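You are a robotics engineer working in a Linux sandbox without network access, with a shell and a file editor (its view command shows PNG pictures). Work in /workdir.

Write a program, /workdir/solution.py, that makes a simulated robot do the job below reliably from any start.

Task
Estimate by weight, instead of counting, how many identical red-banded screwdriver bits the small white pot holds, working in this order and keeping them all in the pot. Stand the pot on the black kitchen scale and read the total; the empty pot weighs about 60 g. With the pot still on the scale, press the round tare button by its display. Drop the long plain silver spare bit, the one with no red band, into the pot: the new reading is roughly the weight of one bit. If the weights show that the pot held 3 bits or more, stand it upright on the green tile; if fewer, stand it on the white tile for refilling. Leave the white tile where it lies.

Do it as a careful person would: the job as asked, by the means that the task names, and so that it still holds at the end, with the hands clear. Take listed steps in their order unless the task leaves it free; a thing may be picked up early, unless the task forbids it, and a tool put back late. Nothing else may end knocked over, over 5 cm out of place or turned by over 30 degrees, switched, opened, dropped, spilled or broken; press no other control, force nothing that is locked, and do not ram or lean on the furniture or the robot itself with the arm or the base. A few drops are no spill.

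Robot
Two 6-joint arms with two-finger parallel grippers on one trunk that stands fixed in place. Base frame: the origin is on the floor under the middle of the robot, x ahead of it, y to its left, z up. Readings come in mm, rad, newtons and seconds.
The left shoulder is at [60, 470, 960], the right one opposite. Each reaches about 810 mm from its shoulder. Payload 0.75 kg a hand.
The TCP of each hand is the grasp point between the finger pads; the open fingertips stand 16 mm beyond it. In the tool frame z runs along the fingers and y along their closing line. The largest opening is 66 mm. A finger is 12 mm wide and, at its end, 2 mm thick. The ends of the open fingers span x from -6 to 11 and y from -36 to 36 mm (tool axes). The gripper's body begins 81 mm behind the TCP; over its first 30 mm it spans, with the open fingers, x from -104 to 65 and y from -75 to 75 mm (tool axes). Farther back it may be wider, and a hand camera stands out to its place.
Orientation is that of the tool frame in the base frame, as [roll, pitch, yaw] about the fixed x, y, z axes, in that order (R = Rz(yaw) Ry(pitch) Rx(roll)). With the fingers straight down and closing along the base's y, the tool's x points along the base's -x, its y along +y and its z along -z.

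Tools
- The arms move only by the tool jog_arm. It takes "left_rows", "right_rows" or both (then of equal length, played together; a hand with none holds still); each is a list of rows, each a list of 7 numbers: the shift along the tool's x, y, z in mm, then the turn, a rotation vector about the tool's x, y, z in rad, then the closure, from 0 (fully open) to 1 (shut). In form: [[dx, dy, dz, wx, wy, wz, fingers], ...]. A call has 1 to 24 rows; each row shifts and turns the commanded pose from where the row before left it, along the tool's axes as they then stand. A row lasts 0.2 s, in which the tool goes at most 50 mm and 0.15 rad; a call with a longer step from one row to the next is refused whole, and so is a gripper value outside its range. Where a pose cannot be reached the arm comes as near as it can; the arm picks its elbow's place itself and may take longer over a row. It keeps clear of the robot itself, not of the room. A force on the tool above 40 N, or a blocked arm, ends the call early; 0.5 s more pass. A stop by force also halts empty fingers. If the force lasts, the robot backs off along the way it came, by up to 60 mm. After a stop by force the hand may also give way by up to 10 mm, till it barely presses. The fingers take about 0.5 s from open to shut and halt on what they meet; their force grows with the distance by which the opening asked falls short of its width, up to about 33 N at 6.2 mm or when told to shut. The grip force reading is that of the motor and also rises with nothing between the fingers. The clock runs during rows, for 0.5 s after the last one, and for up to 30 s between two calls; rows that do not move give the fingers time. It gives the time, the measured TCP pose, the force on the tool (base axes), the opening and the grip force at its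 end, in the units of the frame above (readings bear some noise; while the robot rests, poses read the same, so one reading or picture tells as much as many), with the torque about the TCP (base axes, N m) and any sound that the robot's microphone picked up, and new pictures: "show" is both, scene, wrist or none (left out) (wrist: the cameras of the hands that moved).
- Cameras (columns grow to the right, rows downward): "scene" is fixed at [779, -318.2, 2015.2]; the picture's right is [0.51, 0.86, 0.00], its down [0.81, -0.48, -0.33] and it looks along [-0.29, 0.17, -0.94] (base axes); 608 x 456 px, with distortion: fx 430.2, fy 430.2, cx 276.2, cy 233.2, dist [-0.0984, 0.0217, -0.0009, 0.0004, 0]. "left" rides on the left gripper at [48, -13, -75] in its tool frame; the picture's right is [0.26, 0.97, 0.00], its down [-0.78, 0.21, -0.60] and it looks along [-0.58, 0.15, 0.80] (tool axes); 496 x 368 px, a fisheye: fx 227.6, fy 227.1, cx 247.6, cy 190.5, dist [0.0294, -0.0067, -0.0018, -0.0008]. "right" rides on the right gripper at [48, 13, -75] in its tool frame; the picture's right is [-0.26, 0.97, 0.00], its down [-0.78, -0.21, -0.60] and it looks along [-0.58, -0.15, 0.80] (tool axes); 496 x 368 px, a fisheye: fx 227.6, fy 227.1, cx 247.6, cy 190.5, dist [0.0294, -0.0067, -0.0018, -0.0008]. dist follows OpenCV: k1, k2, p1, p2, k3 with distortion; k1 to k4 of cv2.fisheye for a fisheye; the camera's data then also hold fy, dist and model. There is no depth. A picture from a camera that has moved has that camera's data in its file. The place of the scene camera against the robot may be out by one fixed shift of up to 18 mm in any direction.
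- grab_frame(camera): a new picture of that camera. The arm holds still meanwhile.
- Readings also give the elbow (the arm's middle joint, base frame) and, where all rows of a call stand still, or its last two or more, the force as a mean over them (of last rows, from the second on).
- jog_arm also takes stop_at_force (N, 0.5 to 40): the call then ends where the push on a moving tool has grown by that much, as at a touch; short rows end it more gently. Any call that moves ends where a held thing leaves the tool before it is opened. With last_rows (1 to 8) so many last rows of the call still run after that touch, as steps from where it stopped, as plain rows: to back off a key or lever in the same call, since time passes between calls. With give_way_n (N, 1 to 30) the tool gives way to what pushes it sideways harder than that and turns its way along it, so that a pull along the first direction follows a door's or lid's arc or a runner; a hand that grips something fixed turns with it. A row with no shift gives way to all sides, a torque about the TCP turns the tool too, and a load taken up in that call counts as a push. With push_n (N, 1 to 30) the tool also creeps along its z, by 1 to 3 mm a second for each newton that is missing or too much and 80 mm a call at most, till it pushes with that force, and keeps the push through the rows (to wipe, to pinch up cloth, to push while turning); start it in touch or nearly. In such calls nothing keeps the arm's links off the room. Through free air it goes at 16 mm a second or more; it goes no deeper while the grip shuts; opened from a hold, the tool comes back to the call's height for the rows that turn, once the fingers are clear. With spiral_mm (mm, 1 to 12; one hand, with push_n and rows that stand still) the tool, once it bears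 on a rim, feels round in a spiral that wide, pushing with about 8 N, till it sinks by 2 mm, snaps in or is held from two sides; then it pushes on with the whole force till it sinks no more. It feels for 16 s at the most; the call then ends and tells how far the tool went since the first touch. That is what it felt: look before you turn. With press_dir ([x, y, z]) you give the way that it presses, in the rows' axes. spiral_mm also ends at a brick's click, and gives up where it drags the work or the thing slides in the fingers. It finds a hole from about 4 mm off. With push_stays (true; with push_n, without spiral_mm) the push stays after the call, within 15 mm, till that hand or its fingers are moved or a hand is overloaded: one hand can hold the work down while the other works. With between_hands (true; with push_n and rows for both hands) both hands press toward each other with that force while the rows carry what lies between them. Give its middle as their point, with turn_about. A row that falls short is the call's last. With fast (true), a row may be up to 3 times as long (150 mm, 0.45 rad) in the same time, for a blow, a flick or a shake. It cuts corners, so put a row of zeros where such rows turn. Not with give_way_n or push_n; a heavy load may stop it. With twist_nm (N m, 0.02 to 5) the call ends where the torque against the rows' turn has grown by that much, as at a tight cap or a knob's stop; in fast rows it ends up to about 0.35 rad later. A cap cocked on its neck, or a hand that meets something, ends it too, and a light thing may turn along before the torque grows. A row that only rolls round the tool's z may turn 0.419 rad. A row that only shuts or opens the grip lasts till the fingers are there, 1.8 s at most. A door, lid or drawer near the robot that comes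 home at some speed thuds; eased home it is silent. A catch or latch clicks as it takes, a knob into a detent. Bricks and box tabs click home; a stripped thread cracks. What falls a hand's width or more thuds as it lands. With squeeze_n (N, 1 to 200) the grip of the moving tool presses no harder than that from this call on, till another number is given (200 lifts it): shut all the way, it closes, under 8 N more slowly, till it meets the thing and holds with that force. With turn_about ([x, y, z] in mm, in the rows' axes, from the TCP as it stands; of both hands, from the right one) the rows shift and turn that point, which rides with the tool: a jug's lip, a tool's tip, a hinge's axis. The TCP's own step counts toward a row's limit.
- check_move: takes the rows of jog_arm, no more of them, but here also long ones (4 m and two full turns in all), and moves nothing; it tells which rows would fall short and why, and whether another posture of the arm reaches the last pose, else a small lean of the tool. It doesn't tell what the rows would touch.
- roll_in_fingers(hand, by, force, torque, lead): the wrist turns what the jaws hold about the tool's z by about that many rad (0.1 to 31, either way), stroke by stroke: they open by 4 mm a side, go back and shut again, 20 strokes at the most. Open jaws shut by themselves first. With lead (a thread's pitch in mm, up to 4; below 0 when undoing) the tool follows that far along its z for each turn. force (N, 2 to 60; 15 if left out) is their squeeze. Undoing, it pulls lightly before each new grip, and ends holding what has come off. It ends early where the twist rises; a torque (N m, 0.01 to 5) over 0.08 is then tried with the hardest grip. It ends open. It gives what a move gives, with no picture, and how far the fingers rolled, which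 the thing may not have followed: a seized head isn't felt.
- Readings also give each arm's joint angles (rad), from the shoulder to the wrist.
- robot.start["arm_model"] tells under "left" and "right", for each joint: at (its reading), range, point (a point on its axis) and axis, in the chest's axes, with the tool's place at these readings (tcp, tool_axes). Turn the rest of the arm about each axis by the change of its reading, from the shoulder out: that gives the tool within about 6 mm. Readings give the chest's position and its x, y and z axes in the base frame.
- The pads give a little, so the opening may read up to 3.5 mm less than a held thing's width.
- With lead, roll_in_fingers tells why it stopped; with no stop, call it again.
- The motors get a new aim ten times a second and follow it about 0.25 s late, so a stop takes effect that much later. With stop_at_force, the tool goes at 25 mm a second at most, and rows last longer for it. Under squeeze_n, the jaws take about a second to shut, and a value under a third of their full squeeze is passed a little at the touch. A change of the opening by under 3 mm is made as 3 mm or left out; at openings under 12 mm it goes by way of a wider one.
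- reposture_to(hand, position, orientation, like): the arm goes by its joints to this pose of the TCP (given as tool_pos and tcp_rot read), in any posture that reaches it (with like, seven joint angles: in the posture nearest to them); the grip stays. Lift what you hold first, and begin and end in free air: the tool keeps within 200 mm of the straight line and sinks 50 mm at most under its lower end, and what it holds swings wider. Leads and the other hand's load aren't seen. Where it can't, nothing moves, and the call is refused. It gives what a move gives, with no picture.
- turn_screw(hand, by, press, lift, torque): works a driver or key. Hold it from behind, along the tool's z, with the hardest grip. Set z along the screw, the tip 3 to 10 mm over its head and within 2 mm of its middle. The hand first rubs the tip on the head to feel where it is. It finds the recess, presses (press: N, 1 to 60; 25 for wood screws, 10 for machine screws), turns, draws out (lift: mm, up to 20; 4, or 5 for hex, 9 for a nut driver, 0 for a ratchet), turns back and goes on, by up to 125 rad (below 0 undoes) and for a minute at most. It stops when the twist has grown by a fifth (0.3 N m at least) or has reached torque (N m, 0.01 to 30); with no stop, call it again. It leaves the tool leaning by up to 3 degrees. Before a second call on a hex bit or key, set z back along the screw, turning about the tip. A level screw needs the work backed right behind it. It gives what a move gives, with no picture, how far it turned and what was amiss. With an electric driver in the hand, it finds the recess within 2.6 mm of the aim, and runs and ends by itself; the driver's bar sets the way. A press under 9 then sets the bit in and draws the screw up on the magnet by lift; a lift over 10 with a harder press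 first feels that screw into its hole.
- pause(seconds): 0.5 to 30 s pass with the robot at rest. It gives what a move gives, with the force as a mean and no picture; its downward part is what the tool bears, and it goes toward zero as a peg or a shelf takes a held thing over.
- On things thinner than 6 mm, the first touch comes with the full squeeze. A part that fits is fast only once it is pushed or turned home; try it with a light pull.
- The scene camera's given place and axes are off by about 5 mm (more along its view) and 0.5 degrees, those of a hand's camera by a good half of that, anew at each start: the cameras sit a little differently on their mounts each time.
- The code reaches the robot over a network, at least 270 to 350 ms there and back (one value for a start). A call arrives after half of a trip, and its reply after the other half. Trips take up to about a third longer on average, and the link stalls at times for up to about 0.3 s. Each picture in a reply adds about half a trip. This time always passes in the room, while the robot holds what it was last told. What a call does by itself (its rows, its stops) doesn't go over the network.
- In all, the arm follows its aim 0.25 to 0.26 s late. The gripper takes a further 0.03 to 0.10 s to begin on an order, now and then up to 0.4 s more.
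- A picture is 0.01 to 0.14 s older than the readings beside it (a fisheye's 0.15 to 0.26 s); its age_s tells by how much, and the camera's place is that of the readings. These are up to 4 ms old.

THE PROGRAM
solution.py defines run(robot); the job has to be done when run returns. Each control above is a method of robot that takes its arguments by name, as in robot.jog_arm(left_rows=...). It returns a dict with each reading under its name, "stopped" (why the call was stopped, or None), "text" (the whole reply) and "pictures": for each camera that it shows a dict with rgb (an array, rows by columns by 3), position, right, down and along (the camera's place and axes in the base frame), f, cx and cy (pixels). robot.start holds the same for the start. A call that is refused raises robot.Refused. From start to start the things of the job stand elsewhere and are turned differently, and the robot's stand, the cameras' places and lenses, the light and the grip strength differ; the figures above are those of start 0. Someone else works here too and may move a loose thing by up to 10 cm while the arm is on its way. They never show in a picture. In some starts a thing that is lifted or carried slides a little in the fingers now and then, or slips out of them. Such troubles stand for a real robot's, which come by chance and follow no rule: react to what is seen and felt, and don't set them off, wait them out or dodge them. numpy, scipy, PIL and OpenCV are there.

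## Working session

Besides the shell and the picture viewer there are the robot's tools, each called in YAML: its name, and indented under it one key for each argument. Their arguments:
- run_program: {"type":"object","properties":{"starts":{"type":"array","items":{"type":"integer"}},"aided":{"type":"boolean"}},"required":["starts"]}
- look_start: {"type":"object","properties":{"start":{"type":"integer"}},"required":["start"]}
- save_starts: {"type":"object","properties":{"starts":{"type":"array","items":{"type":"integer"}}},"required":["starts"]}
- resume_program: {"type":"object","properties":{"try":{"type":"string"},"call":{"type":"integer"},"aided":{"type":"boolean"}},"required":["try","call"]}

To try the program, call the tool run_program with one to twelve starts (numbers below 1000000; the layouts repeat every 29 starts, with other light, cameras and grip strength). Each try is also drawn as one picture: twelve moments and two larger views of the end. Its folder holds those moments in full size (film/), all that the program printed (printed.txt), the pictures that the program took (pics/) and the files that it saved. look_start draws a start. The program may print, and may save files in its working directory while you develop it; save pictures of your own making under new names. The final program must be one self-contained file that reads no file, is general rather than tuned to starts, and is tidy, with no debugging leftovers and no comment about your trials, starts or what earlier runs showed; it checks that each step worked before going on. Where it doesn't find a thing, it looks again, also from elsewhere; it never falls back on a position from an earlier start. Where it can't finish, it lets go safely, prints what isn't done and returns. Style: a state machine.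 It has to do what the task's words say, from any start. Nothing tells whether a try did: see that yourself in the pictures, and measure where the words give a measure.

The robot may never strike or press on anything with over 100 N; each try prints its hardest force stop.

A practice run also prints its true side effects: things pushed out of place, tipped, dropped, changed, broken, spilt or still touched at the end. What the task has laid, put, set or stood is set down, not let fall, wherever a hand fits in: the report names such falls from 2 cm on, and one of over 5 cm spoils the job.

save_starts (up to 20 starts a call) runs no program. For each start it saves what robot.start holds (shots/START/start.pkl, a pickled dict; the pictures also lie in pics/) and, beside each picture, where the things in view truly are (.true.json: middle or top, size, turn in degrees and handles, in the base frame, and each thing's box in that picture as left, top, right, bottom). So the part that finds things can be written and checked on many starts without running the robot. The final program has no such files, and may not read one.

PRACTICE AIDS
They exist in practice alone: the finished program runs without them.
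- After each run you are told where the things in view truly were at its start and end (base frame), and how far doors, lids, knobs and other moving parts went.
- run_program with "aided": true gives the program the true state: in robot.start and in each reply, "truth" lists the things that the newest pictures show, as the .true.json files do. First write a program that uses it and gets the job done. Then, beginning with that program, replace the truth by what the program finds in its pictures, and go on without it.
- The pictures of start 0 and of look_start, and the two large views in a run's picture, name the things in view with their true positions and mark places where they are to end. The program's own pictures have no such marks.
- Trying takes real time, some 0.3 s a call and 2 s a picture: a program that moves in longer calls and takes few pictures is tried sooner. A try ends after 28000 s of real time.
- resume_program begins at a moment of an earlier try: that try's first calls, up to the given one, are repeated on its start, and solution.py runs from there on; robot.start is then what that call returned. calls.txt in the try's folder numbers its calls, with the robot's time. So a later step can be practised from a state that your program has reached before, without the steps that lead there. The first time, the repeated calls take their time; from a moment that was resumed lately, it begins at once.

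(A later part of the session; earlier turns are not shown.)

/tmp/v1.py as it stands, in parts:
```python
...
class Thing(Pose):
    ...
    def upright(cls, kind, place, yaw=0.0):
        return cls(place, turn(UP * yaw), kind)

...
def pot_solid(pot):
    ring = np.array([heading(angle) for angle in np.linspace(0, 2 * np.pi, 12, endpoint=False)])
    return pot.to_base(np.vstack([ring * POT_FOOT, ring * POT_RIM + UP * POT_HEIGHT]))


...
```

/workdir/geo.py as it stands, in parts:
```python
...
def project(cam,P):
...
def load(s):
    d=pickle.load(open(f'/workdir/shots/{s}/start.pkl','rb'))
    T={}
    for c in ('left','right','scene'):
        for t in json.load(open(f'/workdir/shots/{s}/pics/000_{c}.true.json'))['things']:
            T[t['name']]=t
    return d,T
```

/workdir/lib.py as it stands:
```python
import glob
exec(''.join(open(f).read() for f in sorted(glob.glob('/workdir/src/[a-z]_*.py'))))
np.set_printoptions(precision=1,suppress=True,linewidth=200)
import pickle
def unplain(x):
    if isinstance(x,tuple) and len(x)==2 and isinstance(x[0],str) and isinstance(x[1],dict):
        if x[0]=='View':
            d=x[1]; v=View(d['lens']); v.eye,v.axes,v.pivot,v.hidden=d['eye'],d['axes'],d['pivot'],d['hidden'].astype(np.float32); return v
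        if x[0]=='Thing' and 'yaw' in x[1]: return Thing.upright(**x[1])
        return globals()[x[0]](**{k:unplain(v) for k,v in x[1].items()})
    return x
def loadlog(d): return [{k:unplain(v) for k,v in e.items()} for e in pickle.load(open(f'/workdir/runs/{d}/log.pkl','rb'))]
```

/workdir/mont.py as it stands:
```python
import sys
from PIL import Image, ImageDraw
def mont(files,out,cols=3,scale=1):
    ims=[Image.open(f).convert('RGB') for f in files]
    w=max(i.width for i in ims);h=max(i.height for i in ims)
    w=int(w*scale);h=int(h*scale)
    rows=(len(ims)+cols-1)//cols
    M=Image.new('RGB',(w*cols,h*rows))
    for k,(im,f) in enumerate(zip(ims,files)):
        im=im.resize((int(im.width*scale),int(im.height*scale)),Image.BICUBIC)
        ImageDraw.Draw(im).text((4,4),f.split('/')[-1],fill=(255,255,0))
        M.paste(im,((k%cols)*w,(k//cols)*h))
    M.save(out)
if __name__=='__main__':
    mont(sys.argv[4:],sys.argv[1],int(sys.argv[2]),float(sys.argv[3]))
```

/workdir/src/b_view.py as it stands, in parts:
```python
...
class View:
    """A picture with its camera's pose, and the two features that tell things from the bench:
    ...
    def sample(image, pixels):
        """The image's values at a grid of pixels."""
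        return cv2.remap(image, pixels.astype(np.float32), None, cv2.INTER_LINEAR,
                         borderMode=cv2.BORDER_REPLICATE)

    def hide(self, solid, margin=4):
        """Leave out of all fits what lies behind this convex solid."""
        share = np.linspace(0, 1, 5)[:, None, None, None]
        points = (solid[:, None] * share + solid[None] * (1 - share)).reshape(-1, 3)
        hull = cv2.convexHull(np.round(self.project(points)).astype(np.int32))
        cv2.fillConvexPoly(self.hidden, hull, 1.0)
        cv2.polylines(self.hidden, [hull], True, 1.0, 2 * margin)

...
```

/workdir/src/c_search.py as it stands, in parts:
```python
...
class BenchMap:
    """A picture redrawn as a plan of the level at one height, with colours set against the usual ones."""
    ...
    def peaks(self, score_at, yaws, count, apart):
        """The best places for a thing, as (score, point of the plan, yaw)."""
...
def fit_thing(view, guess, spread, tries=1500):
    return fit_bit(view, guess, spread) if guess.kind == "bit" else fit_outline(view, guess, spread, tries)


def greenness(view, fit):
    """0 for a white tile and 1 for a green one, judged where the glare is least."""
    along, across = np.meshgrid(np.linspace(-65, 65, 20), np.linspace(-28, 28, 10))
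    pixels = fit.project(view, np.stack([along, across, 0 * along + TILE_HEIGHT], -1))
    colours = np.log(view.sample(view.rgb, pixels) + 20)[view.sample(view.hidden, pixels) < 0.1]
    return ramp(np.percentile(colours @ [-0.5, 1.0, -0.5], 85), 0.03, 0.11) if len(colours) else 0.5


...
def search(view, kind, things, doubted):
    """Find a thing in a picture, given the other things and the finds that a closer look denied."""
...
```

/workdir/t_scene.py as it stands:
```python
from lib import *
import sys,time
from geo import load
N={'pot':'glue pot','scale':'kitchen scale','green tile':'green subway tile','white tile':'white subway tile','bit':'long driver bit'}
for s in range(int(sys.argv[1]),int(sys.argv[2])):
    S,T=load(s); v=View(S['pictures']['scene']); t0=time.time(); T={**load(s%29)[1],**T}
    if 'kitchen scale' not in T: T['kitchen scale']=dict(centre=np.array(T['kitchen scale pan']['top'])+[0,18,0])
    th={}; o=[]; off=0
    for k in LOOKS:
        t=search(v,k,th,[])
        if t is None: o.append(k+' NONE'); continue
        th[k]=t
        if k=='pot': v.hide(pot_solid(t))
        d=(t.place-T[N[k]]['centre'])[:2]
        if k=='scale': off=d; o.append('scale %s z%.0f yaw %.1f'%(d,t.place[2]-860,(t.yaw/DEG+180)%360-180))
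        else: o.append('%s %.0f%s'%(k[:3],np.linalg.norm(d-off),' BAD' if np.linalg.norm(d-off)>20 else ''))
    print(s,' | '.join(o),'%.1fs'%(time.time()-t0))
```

resume_program:
  try: "032_start16255"
  call: 65

```text
start 16255: the program ran to its end; ended at 126 s after 1 calls; force stops 0; side effects: none; picture: runs/036_start16255/film.png
truly, at the start (base frame, mm): glue pot middle [621.0, -247.0, 885.0], turned 174.0 degrees; kitchen scale pan top [620.0, -97.0, 878.0], turned 180.0 degrees; kitchen scale tare button middle [565.0, 7.0, 879.0], slid to -0.0 (shut 0.0, open 2.0); long driver bit middle [509.0, -289.0, 863.0], turned 83.0 degrees; green subway tile middle [568.0, 145.0, 864.0], turned 95.0 degrees; white subway tile middle [619.0, -398.0, 864.0], turned 124.0 degrees; driver bit middle [624.0, -258.0, 873.0], turned 174.0 degrees; driver bit middle [625.0, -247.0, 873.0], turned 174.0 degrees; driver bit middle [627.0, -237.0, 873.0], turned 174.0 degrees; kitchen scale middle [620.0, -79.0, 869.0], turned 180.0 degrees
truly, at the end (base frame, mm): glue pot middle [622.0, -95.0, 903.0], turned -175.0 degrees; kitchen scale pan top [620.0, -97.0, 878.0], turned 180.0 degrees; kitchen scale tare button middle [565.0, 7.0, 879.0], slid to -0.0 (shut 0.0, open 2.0); long driver bit middle [509.0, -289.0, 863.0], turned 83.0 degrees; green subway tile middle [568.0, 145.0, 864.0], turned 95.0 degrees; white subway tile middle [619.0, -398.0, 864.0], turned 124.0 degrees; driver bit middle [626.0, -106.0, 891.0], turned -176.0 degrees; driver bit middle [625.0, -95.0, 891.0], turned -177.0 degrees; driver bit middle [624.0, -84.0, 891.0], turned -176.0 degrees; kitchen scale middle [620.0, -79.0, 869.0], turned 180.0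 degrees; trim bench middle drawer middle [681.0, -100.0, 719.0], slid to 0.0 (shut 0.0, open 360.0); trim bench right drawer middle [681.0, -527.0, 719.0], slid to 0.0 (shut 0.0, open 360.0); maple rail middle [850.0, -130.0, 869.0], turned -90.0 degrees; pink string line middle [780.0, -559.0, 862.0]; patched panel middle [620.0, 430.0, 869.0], turned -90.0 degrees
truly, parts that move: kitchen scale tare button slides from 0 (shut) to 2 (open) mm: -0 at the start, -0 to 2 on the way, -0 at the end; trim bench middle drawer slides from 0 (shut) to 360 (open) mm: 0 at the start, 0 to 0 on the way, 0 at the end; trim bench right drawer slides from 0 (shut) to 360 (open) mm: 0 at the start, 0 to 0 on the way, 0 at the end; trim bench left drawer slides from 0 (shut) to 360 (open) mm: 0 at the start, 0 to 0 on the way, 0 at the end
stopped None
right_tool_pos [509.6, -282.3, 876.0]
right_tcp_rot [-3.131, 0.026, -1.782]
right_contact_force [5.4, 1.8, 18.5]
right_mean force [6.09, 1.52, 17.76]
right_torque [-0.24, 0.51, 0.0]
right_width 21.3
right_grasp_force 0.1
right_joint angles [0.389, 0.536, 0.0, 1.417, 0.016, 1.166, -0.979]
right_elbow [249.1, -392.9, 1188.1]
right joints allow a turn about the tool's z of [4.014, -2.094]
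```

```bash
cd /workdir && ls runs/034_start16255/pics | tail -4; python mont.py /tmp/a.png 1 2 $(ls runs/034_start16255/pics/*right.png | tail -1)
```

```text
089_right.json
089_right.png
```

View /tmp/a.png

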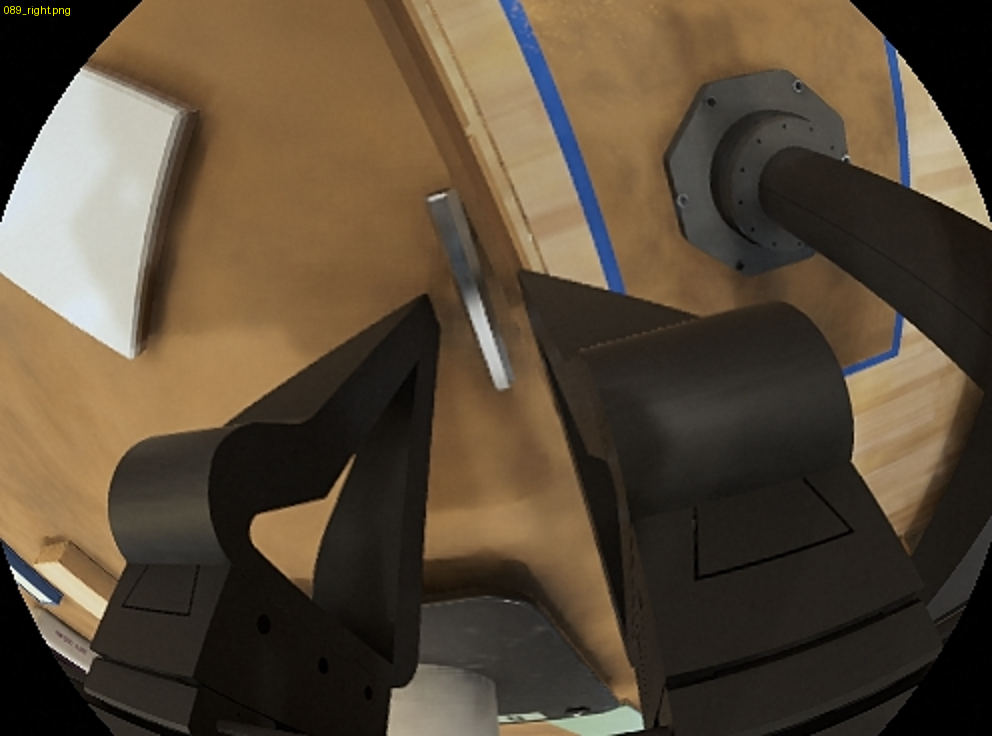

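```bash
cd /workdir && cat dev/h_bit.py; cat geo.py | head -30; ls shots | wc -l; ls shots | sort -n | tr '\n' ' '; nproc
```

```text
def HOOK(robot):
    op=Arm.play; st={'on':False,'n':0}
    def play(s,c):
        r=op(s,c)
        names=[sys._getframe(i).f_code.co_name for i in (1,2)]
        if names[1]=='grip_bit' and names[0] in('press','set_opening'):
            L=robot.last; print('CL',names[0],'op',s.opening,'w',s.width,'gf',L[s.name+'_grasp_force'],s.read.place,L[s.name+'_contact_force'],'tilt %.1f'%(s.pose.slant/DEG),'lean %.1f'%(np.arcsin(s.pose.axes[2,1])/DEG))
            robot.grab_frame(camera=s.name); t=TR[N['bit']]; print('   bit',t['centre'],t['yaw'],t['foot_top_z'],'in tool',s.pose.to_own(t['centre']))
        return r
    Arm.play=play
    og=Job.grip_bit
    def gb(s,a):
        try: og(s,a)
        except Setback as e: print(e)
        s.setbacks[s.state]=99; raise Setback('end')
    gb.__name__='gb'; Job.grip_bit=gb
import numpy as np, cv2, json, pickle
def project(cam,P):
    P=np.asarray(P,float); sh=P.shape[:-1]
    d=P.reshape(-1,3)-np.asarray(cam['position'])
    x=d@np.asarray(cam['right']); y=d@np.asarray(cam['down']); z=d@np.asarray(cam['along'])
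    k=np.asarray(cam['dist'])
    if cam['model']=='fisheye':
        r=np.hypot(x,y)+1e-9; th=np.arctan2(r,z); t2=th*th
        td=th*(1+t2*(k[0]+t2*(k[1]+t2*(k[2]+t2*k[3]))))
        u=td*x/r; v=td*y/r
    else:
        a=x/z;b=y/z;r2=a*a+b*b; g=1+r2*(k[0]+r2*(k[1]+r2*k[4]))
        u=a*g+2*k[2]*a*b+k[3]*(r2+2*a*a); v=b*g+k[2]*(r2+2*b*b)+2*k[3]*a*b
    return np.stack([cam['f']*u+cam['cx'],cam['fy']*v+cam['cy']],-1).reshape(sh+(2,))
def ortho(cam,x0,x1,y0,y1,z,res):
    # rows: x decreasing (far at the top), cols: y decreasing (left at the left)
    xs=np.arange(x1,x0,-res); ys=np.arange(y1,y0,-res)
    X,Y=np.meshgrid(xs,ys,indexing='ij')
    uv=project(cam,np.stack([X,Y,np.full_like(X,z)],-1)).astype(np.float32)
    return cv2.remap(cam['rgb'],uv[...,0],uv[...,1],cv2.INTER_CUBIC)
def load(s):
    d=pickle.load(open(f'/workdir/shots/{s}/start.pkl','rb'))
    T={}
    for c in ('left','right','scene'):
        for t in json.load(open(f'/workdir/shots/{s}/pics/000_{c}.true.json'))['things']:
            T[t['name']]=t
    return d,T
40
0 1 2 3 4 5 6 7 8 9 10 11 12 13 14 15 16 17 18 19 20 21 22 23 24 25 26 27 28 29 30 31 32 33 34 35 36 37 38 39 2
```

save_starts:
  starts: [500,501,502,503,504,505,506,507,508,509,510,511,512,513,514,515,516,517,518,519]

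```text
shots/500: start.pkl, pics/000_scene.true.json, pics/000_right.true.json, pics/000_left.true.json
shots/501: start.pkl, pics/000_scene.true.json, pics/000_right.true.json, pics/000_left.true.json
shots/502: start.pkl, pics/000_scene.true.json, pics/000_right.true.json, pics/000_left.true.json
shots/503: start.pkl, pics/000_scene.true.json, pics/000_right.true.json, pics/000_left.true.json
shots/504: start.pkl, pics/000_scene.true.json, pics/000_right.true.json, pics/000_left.true.json
shots/505: start.pkl, pics/000_scene.true.json, pics/000_right.true.json, pics/000_left.true.json
shots/506: start.pkl, pics/000_scene.true.json, pics/000_right.true.json, pics/000_left.true.json
shots/507: start.pkl, pics/000_scene.true.json, pics/000_right.true.json, pics/000_left.true.json
shots/508: start.pkl, pics/000_scene.true.json, pics/000_right.true.json, pics/000_left.true.json
shots/509: start.pkl, pics/000_scene.true.json, pics/000_right.true.json, pics/000_left.true.json
shots/510: start.pkl, pics/000_scene.true.json, pics/000_right.true.json, pics/000_left.true.json
shots/511: start.pkl, pics/000_scene.true.json, pics/000_right.true.json, pics/000_left.true.json
shots/512: start.pkl, pics/000_scene.true.json, pics/000_right.true.json, pics/000_left.true.json
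shots/513: start.pkl, pics/000_scene.true.json, pics/000_right.true.json, pics/000_left.true.json
shots/514: start.pkl, pics/000_scene.true.json, pics/000_right.true.json, pics/000_left.true.json
shots/515: start.pkl, pics/000_scene.true.json, pics/000_right.true.json, pics/000_left.true.json
shots/516: start.pkl, pics/000_scene.true.json, pics/000_right.true.json, pics/000_left.true.json
shots/517: start.pkl, pics/000_scene.true.json, pics/000_right.true.json, pics/000_left.true.json
shots/518: start.pkl, pics/000_scene.true.json, pics/000_right.true.json, pics/000_left.true.json
shots/519: start.pkl, pics/000_scene.true.json, pics/000_right.true.json, pics/000_left.true.json
```

save_starts:
  starts: [520,521,522,523,524,525,526,527,528,529,530,531,532,533,534,535,536,537,538,539]

```text
shots/520: start.pkl, pics/000_scene.true.json, pics/000_right.true.json, pics/000_left.true.json
shots/521: start.pkl, pics/000_scene.true.json, pics/000_right.true.json, pics/000_left.true.json
shots/522: start.pkl, pics/000_scene.true.json, pics/000_right.true.json, pics/000_left.true.json
shots/523: start.pkl, pics/000_scene.true.json, pics/000_right.true.json, pics/000_left.true.json
shots/524: start.pkl, pics/000_scene.true.json, pics/000_right.true.json, pics/000_left.true.json
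shots/525: start.pkl, pics/000_scene.true.json, pics/000_right.true.json, pics/000_left.true.json
shots/526: start.pkl, pics/000_scene.true.json, pics/000_right.true.json, pics/000_left.true.json
shots/527: start.pkl, pics/000_scene.true.json, pics/000_right.true.json, pics/000_left.true.json
shots/528: start.pkl, pics/000_scene.true.json, pics/000_right.true.json, pics/000_left.true.json
shots/529: start.pkl, pics/000_scene.true.json, pics/000_right.true.json, pics/000_left.true.json
shots/530: start.pkl, pics/000_scene.true.json, pics/000_right.true.json, pics/000_left.true.json
shots/531: start.pkl, pics/000_scene.true.json, pics/000_right.true.json, pics/000_left.true.json
shots/532: start.pkl, pics/000_scene.true.json, pics/000_right.true.json, pics/000_left.true.json
shots/533: start.pkl, pics/000_scene.true.json, pics/000_right.true.json, pics/000_left.true.json
shots/534: start.pkl, pics/000_scene.true.json, pics/000_right.true.json, pics/000_left.true.json
shots/535: start.pkl, pics/000_scene.true.json, pics/000_right.true.json, pics/000_left.true.json
shots/536: start.pkl, pics/000_scene.true.json, pics/000_right.true.json, pics/000_left.true.json
shots/537: start.pkl, pics/000_scene.true.json, pics/000_right.true.json, pics/000_left.true.json
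shots/538: start.pkl, pics/000_scene.true.json, pics/000_right.true.json, pics/000_left.true.json
shots/539: start.pkl, pics/000_scene.true.json, pics/000_right.true.json, pics/000_left.true.json
```

save_starts:
  starts: [540,541,542,543,544,545,546,547,548,549,550,551,552,553,554,555,556,557,558,559]

```text
shots/540: start.pkl, pics/000_scene.true.json, pics/000_right.true.json, pics/000_left.true.json
shots/541: start.pkl, pics/000_scene.true.json, pics/000_right.true.json, pics/000_left.true.json
shots/542: start.pkl, pics/000_scene.true.json, pics/000_right.true.json, pics/000_left.true.json
shots/543: start.pkl, pics/000_scene.true.json, pics/000_right.true.json, pics/000_left.true.json
shots/544: start.pkl, pics/000_scene.true.json, pics/000_right.true.json, pics/000_left.true.json
shots/545: start.pkl, pics/000_scene.true.json, pics/000_right.true.json, pics/000_left.true.json
shots/546: start.pkl, pics/000_scene.true.json, pics/000_right.true.json, pics/000_left.true.json
shots/547: start.pkl, pics/000_scene.true.json, pics/000_right.true.json, pics/000_left.true.json
shots/548: start.pkl, pics/000_scene.true.json, pics/000_right.true.json, pics/000_left.true.json
shots/549: start.pkl, pics/000_scene.true.json, pics/000_right.true.json, pics/000_left.true.json
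shots/550: start.pkl, pics/000_scene.true.json, pics/000_right.true.json, pics/000_left.true.json
shots/551: start.pkl, pics/000_scene.true.json, pics/000_right.true.json, pics/000_left.true.json
shots/552: start.pkl, pics/000_scene.true.json, pics/000_right.true.json, pics/000_left.true.json
shots/553: start.pkl, pics/000_scene.true.json, pics/000_right.true.json, pics/000_left.true.json
shots/554: start.pkl, pics/000_scene.true.json, pics/000_right.true.json, pics/000_left.true.json
shots/555: start.pkl, pics/000_scene.true.json, pics/000_right.true.json, pics/000_left.true.json
shots/556: start.pkl, pics/000_scene.true.json, pics/000_right.true.json, pics/000_left.true.json
shots/557: start.pkl, pics/000_scene.true.json, pics/000_right.true.json, pics/000_left.true.json
shots/558: start.pkl, pics/000_scene.true.json, pics/000_right.true.json, pics/000_left.true.json
shots/559: start.pkl, pics/000_scene.true.json, pics/000_right.true.json, pics/000_left.true.json
```

save_starts:
  starts: [560,561,562,563,564,565,566,567,568,569,570,571,572,573,574,575,576,577,578,579]

```text
shots/560: start.pkl, pics/000_scene.true.json, pics/000_right.true.json, pics/000_left.true.json
shots/561: start.pkl, pics/000_scene.true.json, pics/000_right.true.json, pics/000_left.true.json
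shots/562: start.pkl, pics/000_scene.true.json, pics/000_right.true.json, pics/000_left.true.json
shots/563: start.pkl, pics/000_scene.true.json, pics/000_right.true.json, pics/000_left.true.json
shots/564: start.pkl, pics/000_scene.true.json, pics/000_right.true.json, pics/000_left.true.json
shots/565: start.pkl, pics/000_scene.true.json, pics/000_right.true.json, pics/000_left.true.json
shots/566: start.pkl, pics/000_scene.true.json, pics/000_right.true.json, pics/000_left.true.json
shots/567: start.pkl, pics/000_scene.true.json, pics/000_right.true.json, pics/000_left.true.json
shots/568: start.pkl, pics/000_scene.true.json, pics/000_right.true.json, pics/000_left.true.json
shots/569: start.pkl, pics/000_scene.true.json, pics/000_right.true.json, pics/000_left.true.json
shots/570: start.pkl, pics/000_scene.true.json, pics/000_right.true.json, pics/000_left.true.json
shots/571: start.pkl, pics/000_scene.true.json, pics/000_right.true.json, pics/000_left.true.json
shots/572: start.pkl, pics/000_scene.true.json, pics/000_right.true.json, pics/000_left.true.json
shots/573: start.pkl, pics/000_scene.true.json, pics/000_right.true.json, pics/000_left.true.json
shots/574: start.pkl, pics/000_scene.true.json, pics/000_right.true.json, pics/000_left.true.json
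shots/575: start.pkl, pics/000_scene.true.json, pics/000_right.true.json, pics/000_left.true.json
shots/576: start.pkl, pics/000_scene.true.json, pics/000_right.true.json, pics/000_left.true.json
shots/577: start.pkl, pics/000_scene.true.json, pics/000_right.true.json, pics/000_left.true.json
shots/578: start.pkl, pics/000_scene.true.json, pics/000_right.true.json, pics/000_left.true.json
shots/579: start.pkl, pics/000_scene.true.json, pics/000_right.true.json, pics/000_left.true.json
```

save_starts:
  starts: [580,581,582,583,584,585,586,587,588,589,590,591,592,593,594,595,596,597,598,599]

```text
shots/580: start.pkl, pics/000_scene.true.json, pics/000_right.true.json, pics/000_left.true.json
shots/581: start.pkl, pics/000_scene.true.json, pics/000_right.true.json, pics/000_left.true.json
shots/582: start.pkl, pics/000_scene.true.json, pics/000_right.true.json, pics/000_left.true.json
shots/583: start.pkl, pics/000_scene.true.json, pics/000_right.true.json, pics/000_left.true.json
shots/584: start.pkl, pics/000_scene.true.json, pics/000_right.true.json, pics/000_left.true.json
shots/585: start.pkl, pics/000_scene.true.json, pics/000_right.true.json, pics/000_left.true.json
shots/586: start.pkl, pics/000_scene.true.json, pics/000_right.true.json, pics/000_left.true.json
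shots/587: start.pkl, pics/000_scene.true.json, pics/000_right.true.json, pics/000_left.true.json
shots/588: start.pkl, pics/000_scene.true.json, pics/000_right.true.json, pics/000_left.true.json
shots/589: start.pkl, pics/000_scene.true.json, pics/000_right.true.json, pics/000_left.true.json
shots/590: start.pkl, pics/000_scene.true.json, pics/000_right.true.json, pics/000_left.true.json
shots/591: start.pkl, pics/000_scene.true.json, pics/000_right.true.json, pics/000_left.true.json
shots/592: start.pkl, pics/000_scene.true.json, pics/000_right.true.json, pics/000_left.true.json
shots/593: start.pkl, pics/000_scene.true.json, pics/000_right.true.json, pics/000_left.true.json
shots/594: start.pkl, pics/000_scene.true.json, pics/000_right.true.json, pics/000_left.true.json
shots/595: start.pkl, pics/000_scene.true.json, pics/000_right.true.json, pics/000_left.true.json
shots/596: start.pkl, pics/000_scene.true.json, pics/000_right.true.json, pics/000_left.true.json
shots/597: start.pkl, pics/000_scene.true.json, pics/000_right.true.json, pics/000_left.true.json
shots/598: start.pkl, pics/000_scene.true.json, pics/000_right.true.json, pics/000_left.true.json
shots/599: start.pkl, pics/000_scene.true.json, pics/000_right.true.json, pics/000_left.true.json
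```

```bash
cd /workdir && export OMP_NUM_THREADS=1 OPENBLAS_NUM_THREADS=1; (python t_scene.py 500 550 > /tmp/s1.txt 2>&1 &  python t_scene.py 550 600 > /tmp/s2.txt 2>&1; wait); cat /tmp/s1.txt /tmp/s2.txt | grep -E "NONE|BAD|yaw -?1[0-9][0-9]|Error|error"; cat /tmp/s1.txt /tmp/s2.txt | wc -l; head -5 /tmp/s1.txt
```

```text
503 scale [-9.   2.4] z0 yaw -0.7 | gre 5 | whi 8 | pot 6 | bit 107 BAD 6.7s
505 scale [-4.1 -4.2] z1 yaw 179.7 | gre 4 | whi 3 | pot 4 | bit 247 BAD 7.0s
525 scale [-9.4 -2. ] z2 yaw -0.2 | gre 3 | whi 5 | pot 4 | bit 269 BAD 6.6s
535 scale [3.9 5.9] z-1 yaw -0.2 | gre 4 | whi 3 | pot 1 | bit 40 BAD 9.3s
537 scale [ 9.9 -4.8] z2 yaw -0.2 | gre 2 | white tile NONE | pot 3 | bit 4 9.1s
544 scale [-2.7 -4.1] z1 yaw -179.9 | gre 3 | whi 4 | pot 3 | bit 212 BAD 6.0s
100
500 scale [-0.5 14.3] z-0 yaw -0.2 | gre 2 | whi 3 | pot 3 | bit 1 8.5s
501 scale [2.6 2.2] z0 yaw -0.2 | gre 5 | whi 3 | pot 3 | bit 3 8.0s
502 scale [  6.2 -11.2] z-0 yaw 0.3 | gre 3 | whi 6 | pot 3 | bit 2 6.3s
503 scale [-9.   2.4] z0 yaw -0.7 | gre 5 | whi 8 | pot 6 | bit 107 BAD 6.7s
504 scale [-2.8  4.2] z-2 yaw -0.5 | gre 2 | whi 3 | pot 2 | bit 4 6.1s
```

```bash
cd /workdir && cat > t19.py <<'E'
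from lib import *
import sys
from geo import load
from PIL import Image,ImageDraw
N={'pot':'glue pot','scale':'kitchen scale','green tile':'green subway tile','white tile':'white subway tile','bit':'long driver bit'}
ims=[]
for s in map(int,sys.argv[1:]):
    S,T=load(s); v=View(S['pictures']['scene']); T={**load(s%29)[1],**T}
    th={}; im=Image.fromarray(v.rgb.astype(np.uint8)); d=ImageDraw.Draw(im); d.text((4,4),str(s),fill=(255,255,0))
    for k in LOOKS:
        t=search(v,k,th,[])
        if t is None: continue
        th[k]=t
        if k=='pot': v.hide(pot_solid(t))
    if 'bit' in th: x,y=v.project(th['bit'].place); d.ellipse([x-16,y-16,x+16,y+16],outline=(255,0,0))
    x,y=v.project(np.array(T[N['bit']]['centre'],float)); d.ellipse([x-18,y-18,x+18,y+18],outline=(0,255,0))
    ims.append(np.array(im))
while len(ims)%3: ims.append(ims[0]*0)
Image.fromarray(np.vstack([np.hstack(ims[i:i+3]) for i in range(0,len(ims),3)])).save('/tmp/a.png')
E
python t19.py 503 505 525 535 537 544
```

```text
(no output)
```

View /tmp/a.png

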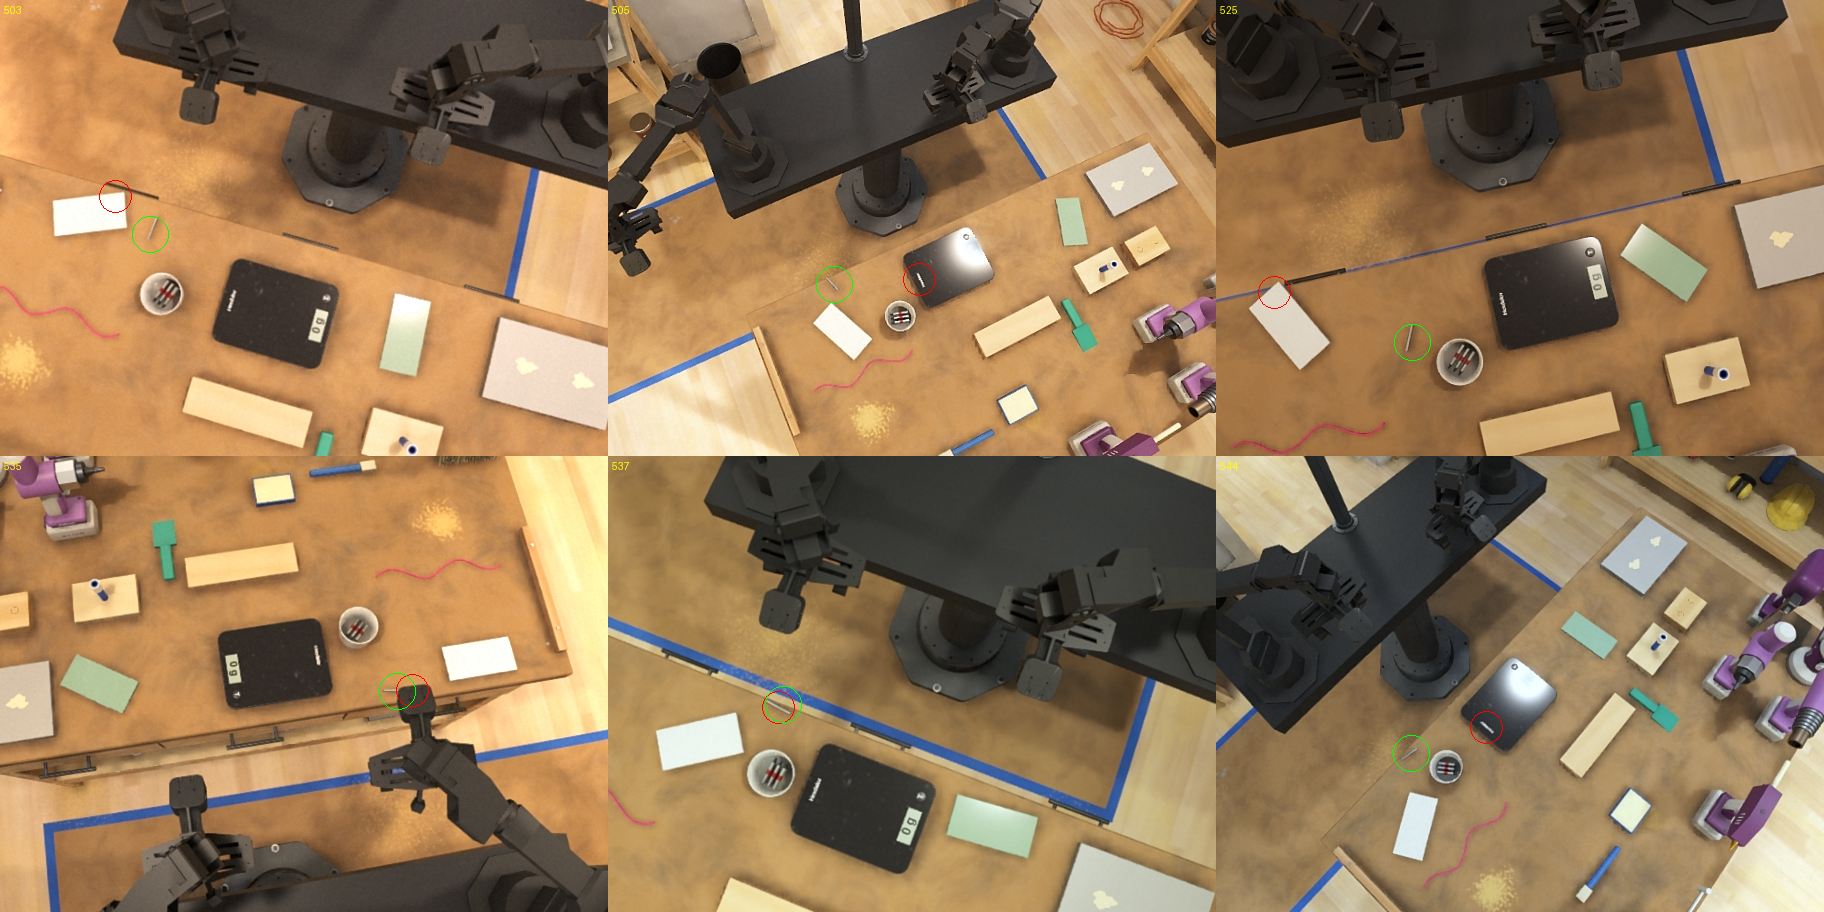

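```bash
cd /workdir && cat > t20.py <<'E'
from lib import *
from geo import load
S,T=load(537); v=View(S['pictures']['scene']); print(T['white subway tile']['centre'],T['white subway tile']['yaw'])
look=LOOKS['white tile']; plan=BenchMap(v,BENCH_Z+look.level,look.step)
for score,point,yaw in plan.peaks(look.score,look.yaws,6,80):
    f=fit_thing(v,Thing.upright('white tile',point-look.level*UP,yaw),FROM_ABOVE,400)
    px=v.project(point[None,None])
    print('%.2f'%score,point,'%.0f'%(yaw/DEG),f.thing.place,'%.2f %.2f'%(f.support,f.in_sight),greenness(v,f),v.sample(v.rgb,px))
E
python t20.py
cat > t21.py <<'E'
from lib import *
from geo import load
import sys
def window_light(view,fit):
    along, down = np.meshgrid(np.linspace(-27, 27, 19), np.linspace(-10, 10, 7))
    pixels = fit.project(view, DISPLAY_MIDDLE + np.stack([along, down, 0 * along], -1))
    return np.percentile(view.sample(view.light,pixels),40)-np.median(view.light)
out=[]
for s in list(range(40))+list(range(500,600)):
    S,T=load(s); v=View(S['pictures']['scene'])
    look=LOOKS['scale']; plan=BenchMap(v,BENCH_Z+look.level,look.step)
    pk=plan.peaks(look.score,look.yaws,2,100); score,point,yaw=pk[0]
    r={}
    for h in (0,np.pi):
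        f=fit_thing(v,Thing.upright('scale',point-look.level*UP,yaw+h),FROM_ABOVE,400)
        r[np.cos(f.thing.yaw)>0]=(f.support,window_light(v,f))
    out.append((s,score,pk[1][0],*r[True],*r[False]))
out=np.array(out); np.set_printoptions(precision=2)
print(out[np.argsort(out[:,3]-out[:,5])[:12]]); print(out[np.argsort(out[:,4]-out[:,6])[:8]]); print(np.percentile(out,[0,5,50,95,100],axis=0))
E
OMP_NUM_THREADS=1 python t21.py
```

```text
[619.0, -398.0, 864.0] 124.0
0.93 [578. 143. 868.] 96 [578.3 142.5 860.8] 0.96 1.00 1.0 [[[192.  217.9 189. ]]]
0.88 [ 629. -409.  868.] 126 [ 630.7 -410.1  860.2] 0.61 1.00 0.03135123848915103 [[[237.  246.  239.3]]]
0.59 [587. 377. 868.] 90 [587.  379.3 860.1] 0.52 0.95 0.19847118854522705 [[[199.9 203.9 188.4]]]
0.56 [584. 494. 868.] 96 [587.6 495.4 860.1] 0.62 0.56 0.23556017875671387 [[[191.4 195.  178.6]]]
0.32 [587.  62. 868.] 96 [583.8  64.1 860.3] 0.42 1.00 1.0 [[[174.6 138.4  84.6]]]
0.31 [ 611. -331.  868.] 72 [ 608.9 -333.8  860.1] 0.17 1.00 0.855894923210144 [[[234.7 239.6 226.6]]]
[[505.     0.85   0.35   0.72   0.5    0.77  -0.65]
 [544.     0.89   0.33   0.71   0.6    0.75  -0.63]
 [597.     0.87   0.41   0.7    0.65   0.69  -0.72]
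 [585.     0.86   0.45   0.83   0.63   0.79  -0.73]
 [528.     0.85   0.37   0.76   0.5    0.71  -0.7 ]
 [589.     0.86   0.44   0.79   0.65   0.74  -0.66]
 [534.     0.81   0.35   0.82   0.52   0.73  -0.59]
 [576.     0.82   0.36   0.79   0.62   0.71  -0.49]
 [531.     0.85   0.43   0.82   0.66   0.72  -0.61]
 [ 29.     0.6    0.08   0.83   0.58   0.74  -0.05]
 [  9.     0.51   0.33   0.85   0.6    0.73  -0.02]
 [ 10.     0.9    0.33   0.9    0.61   0.75  -0.64]]
[[  4.     0.87   0.34   1.     0.28   0.75   0.68]
 [543.     0.82   0.37   1.     0.36   0.73   0.53]
 [552.     0.55   0.33   0.97   0.46   0.7    0.58]
 [595.     0.58   0.42   0.97   0.36   0.7    0.46]
 [  0.     0.66   0.03   1.     0.41   0.75   0.37]
 [554.     0.72   0.33   0.92   0.39   0.7    0.35]
 [  6.     0.86   0.35   1.     0.29   0.73   0.23]
 [ 35.     0.84   0.35   1.     0.17   0.73   0.08]]
[[  0.     0.51   0.03   0.7    0.14   0.61  -0.84]
 [  6.95   0.8    0.29   0.82   0.17   0.7   -0.81]
 [529.5    0.89   0.36   1.     0.31   0.73  -0.73]
 [592.05   0.94   0.48   1.     0.61   0.79   0.09]
 [599.     0.96   0.51   1.     0.66   0.81   0.68]]
```

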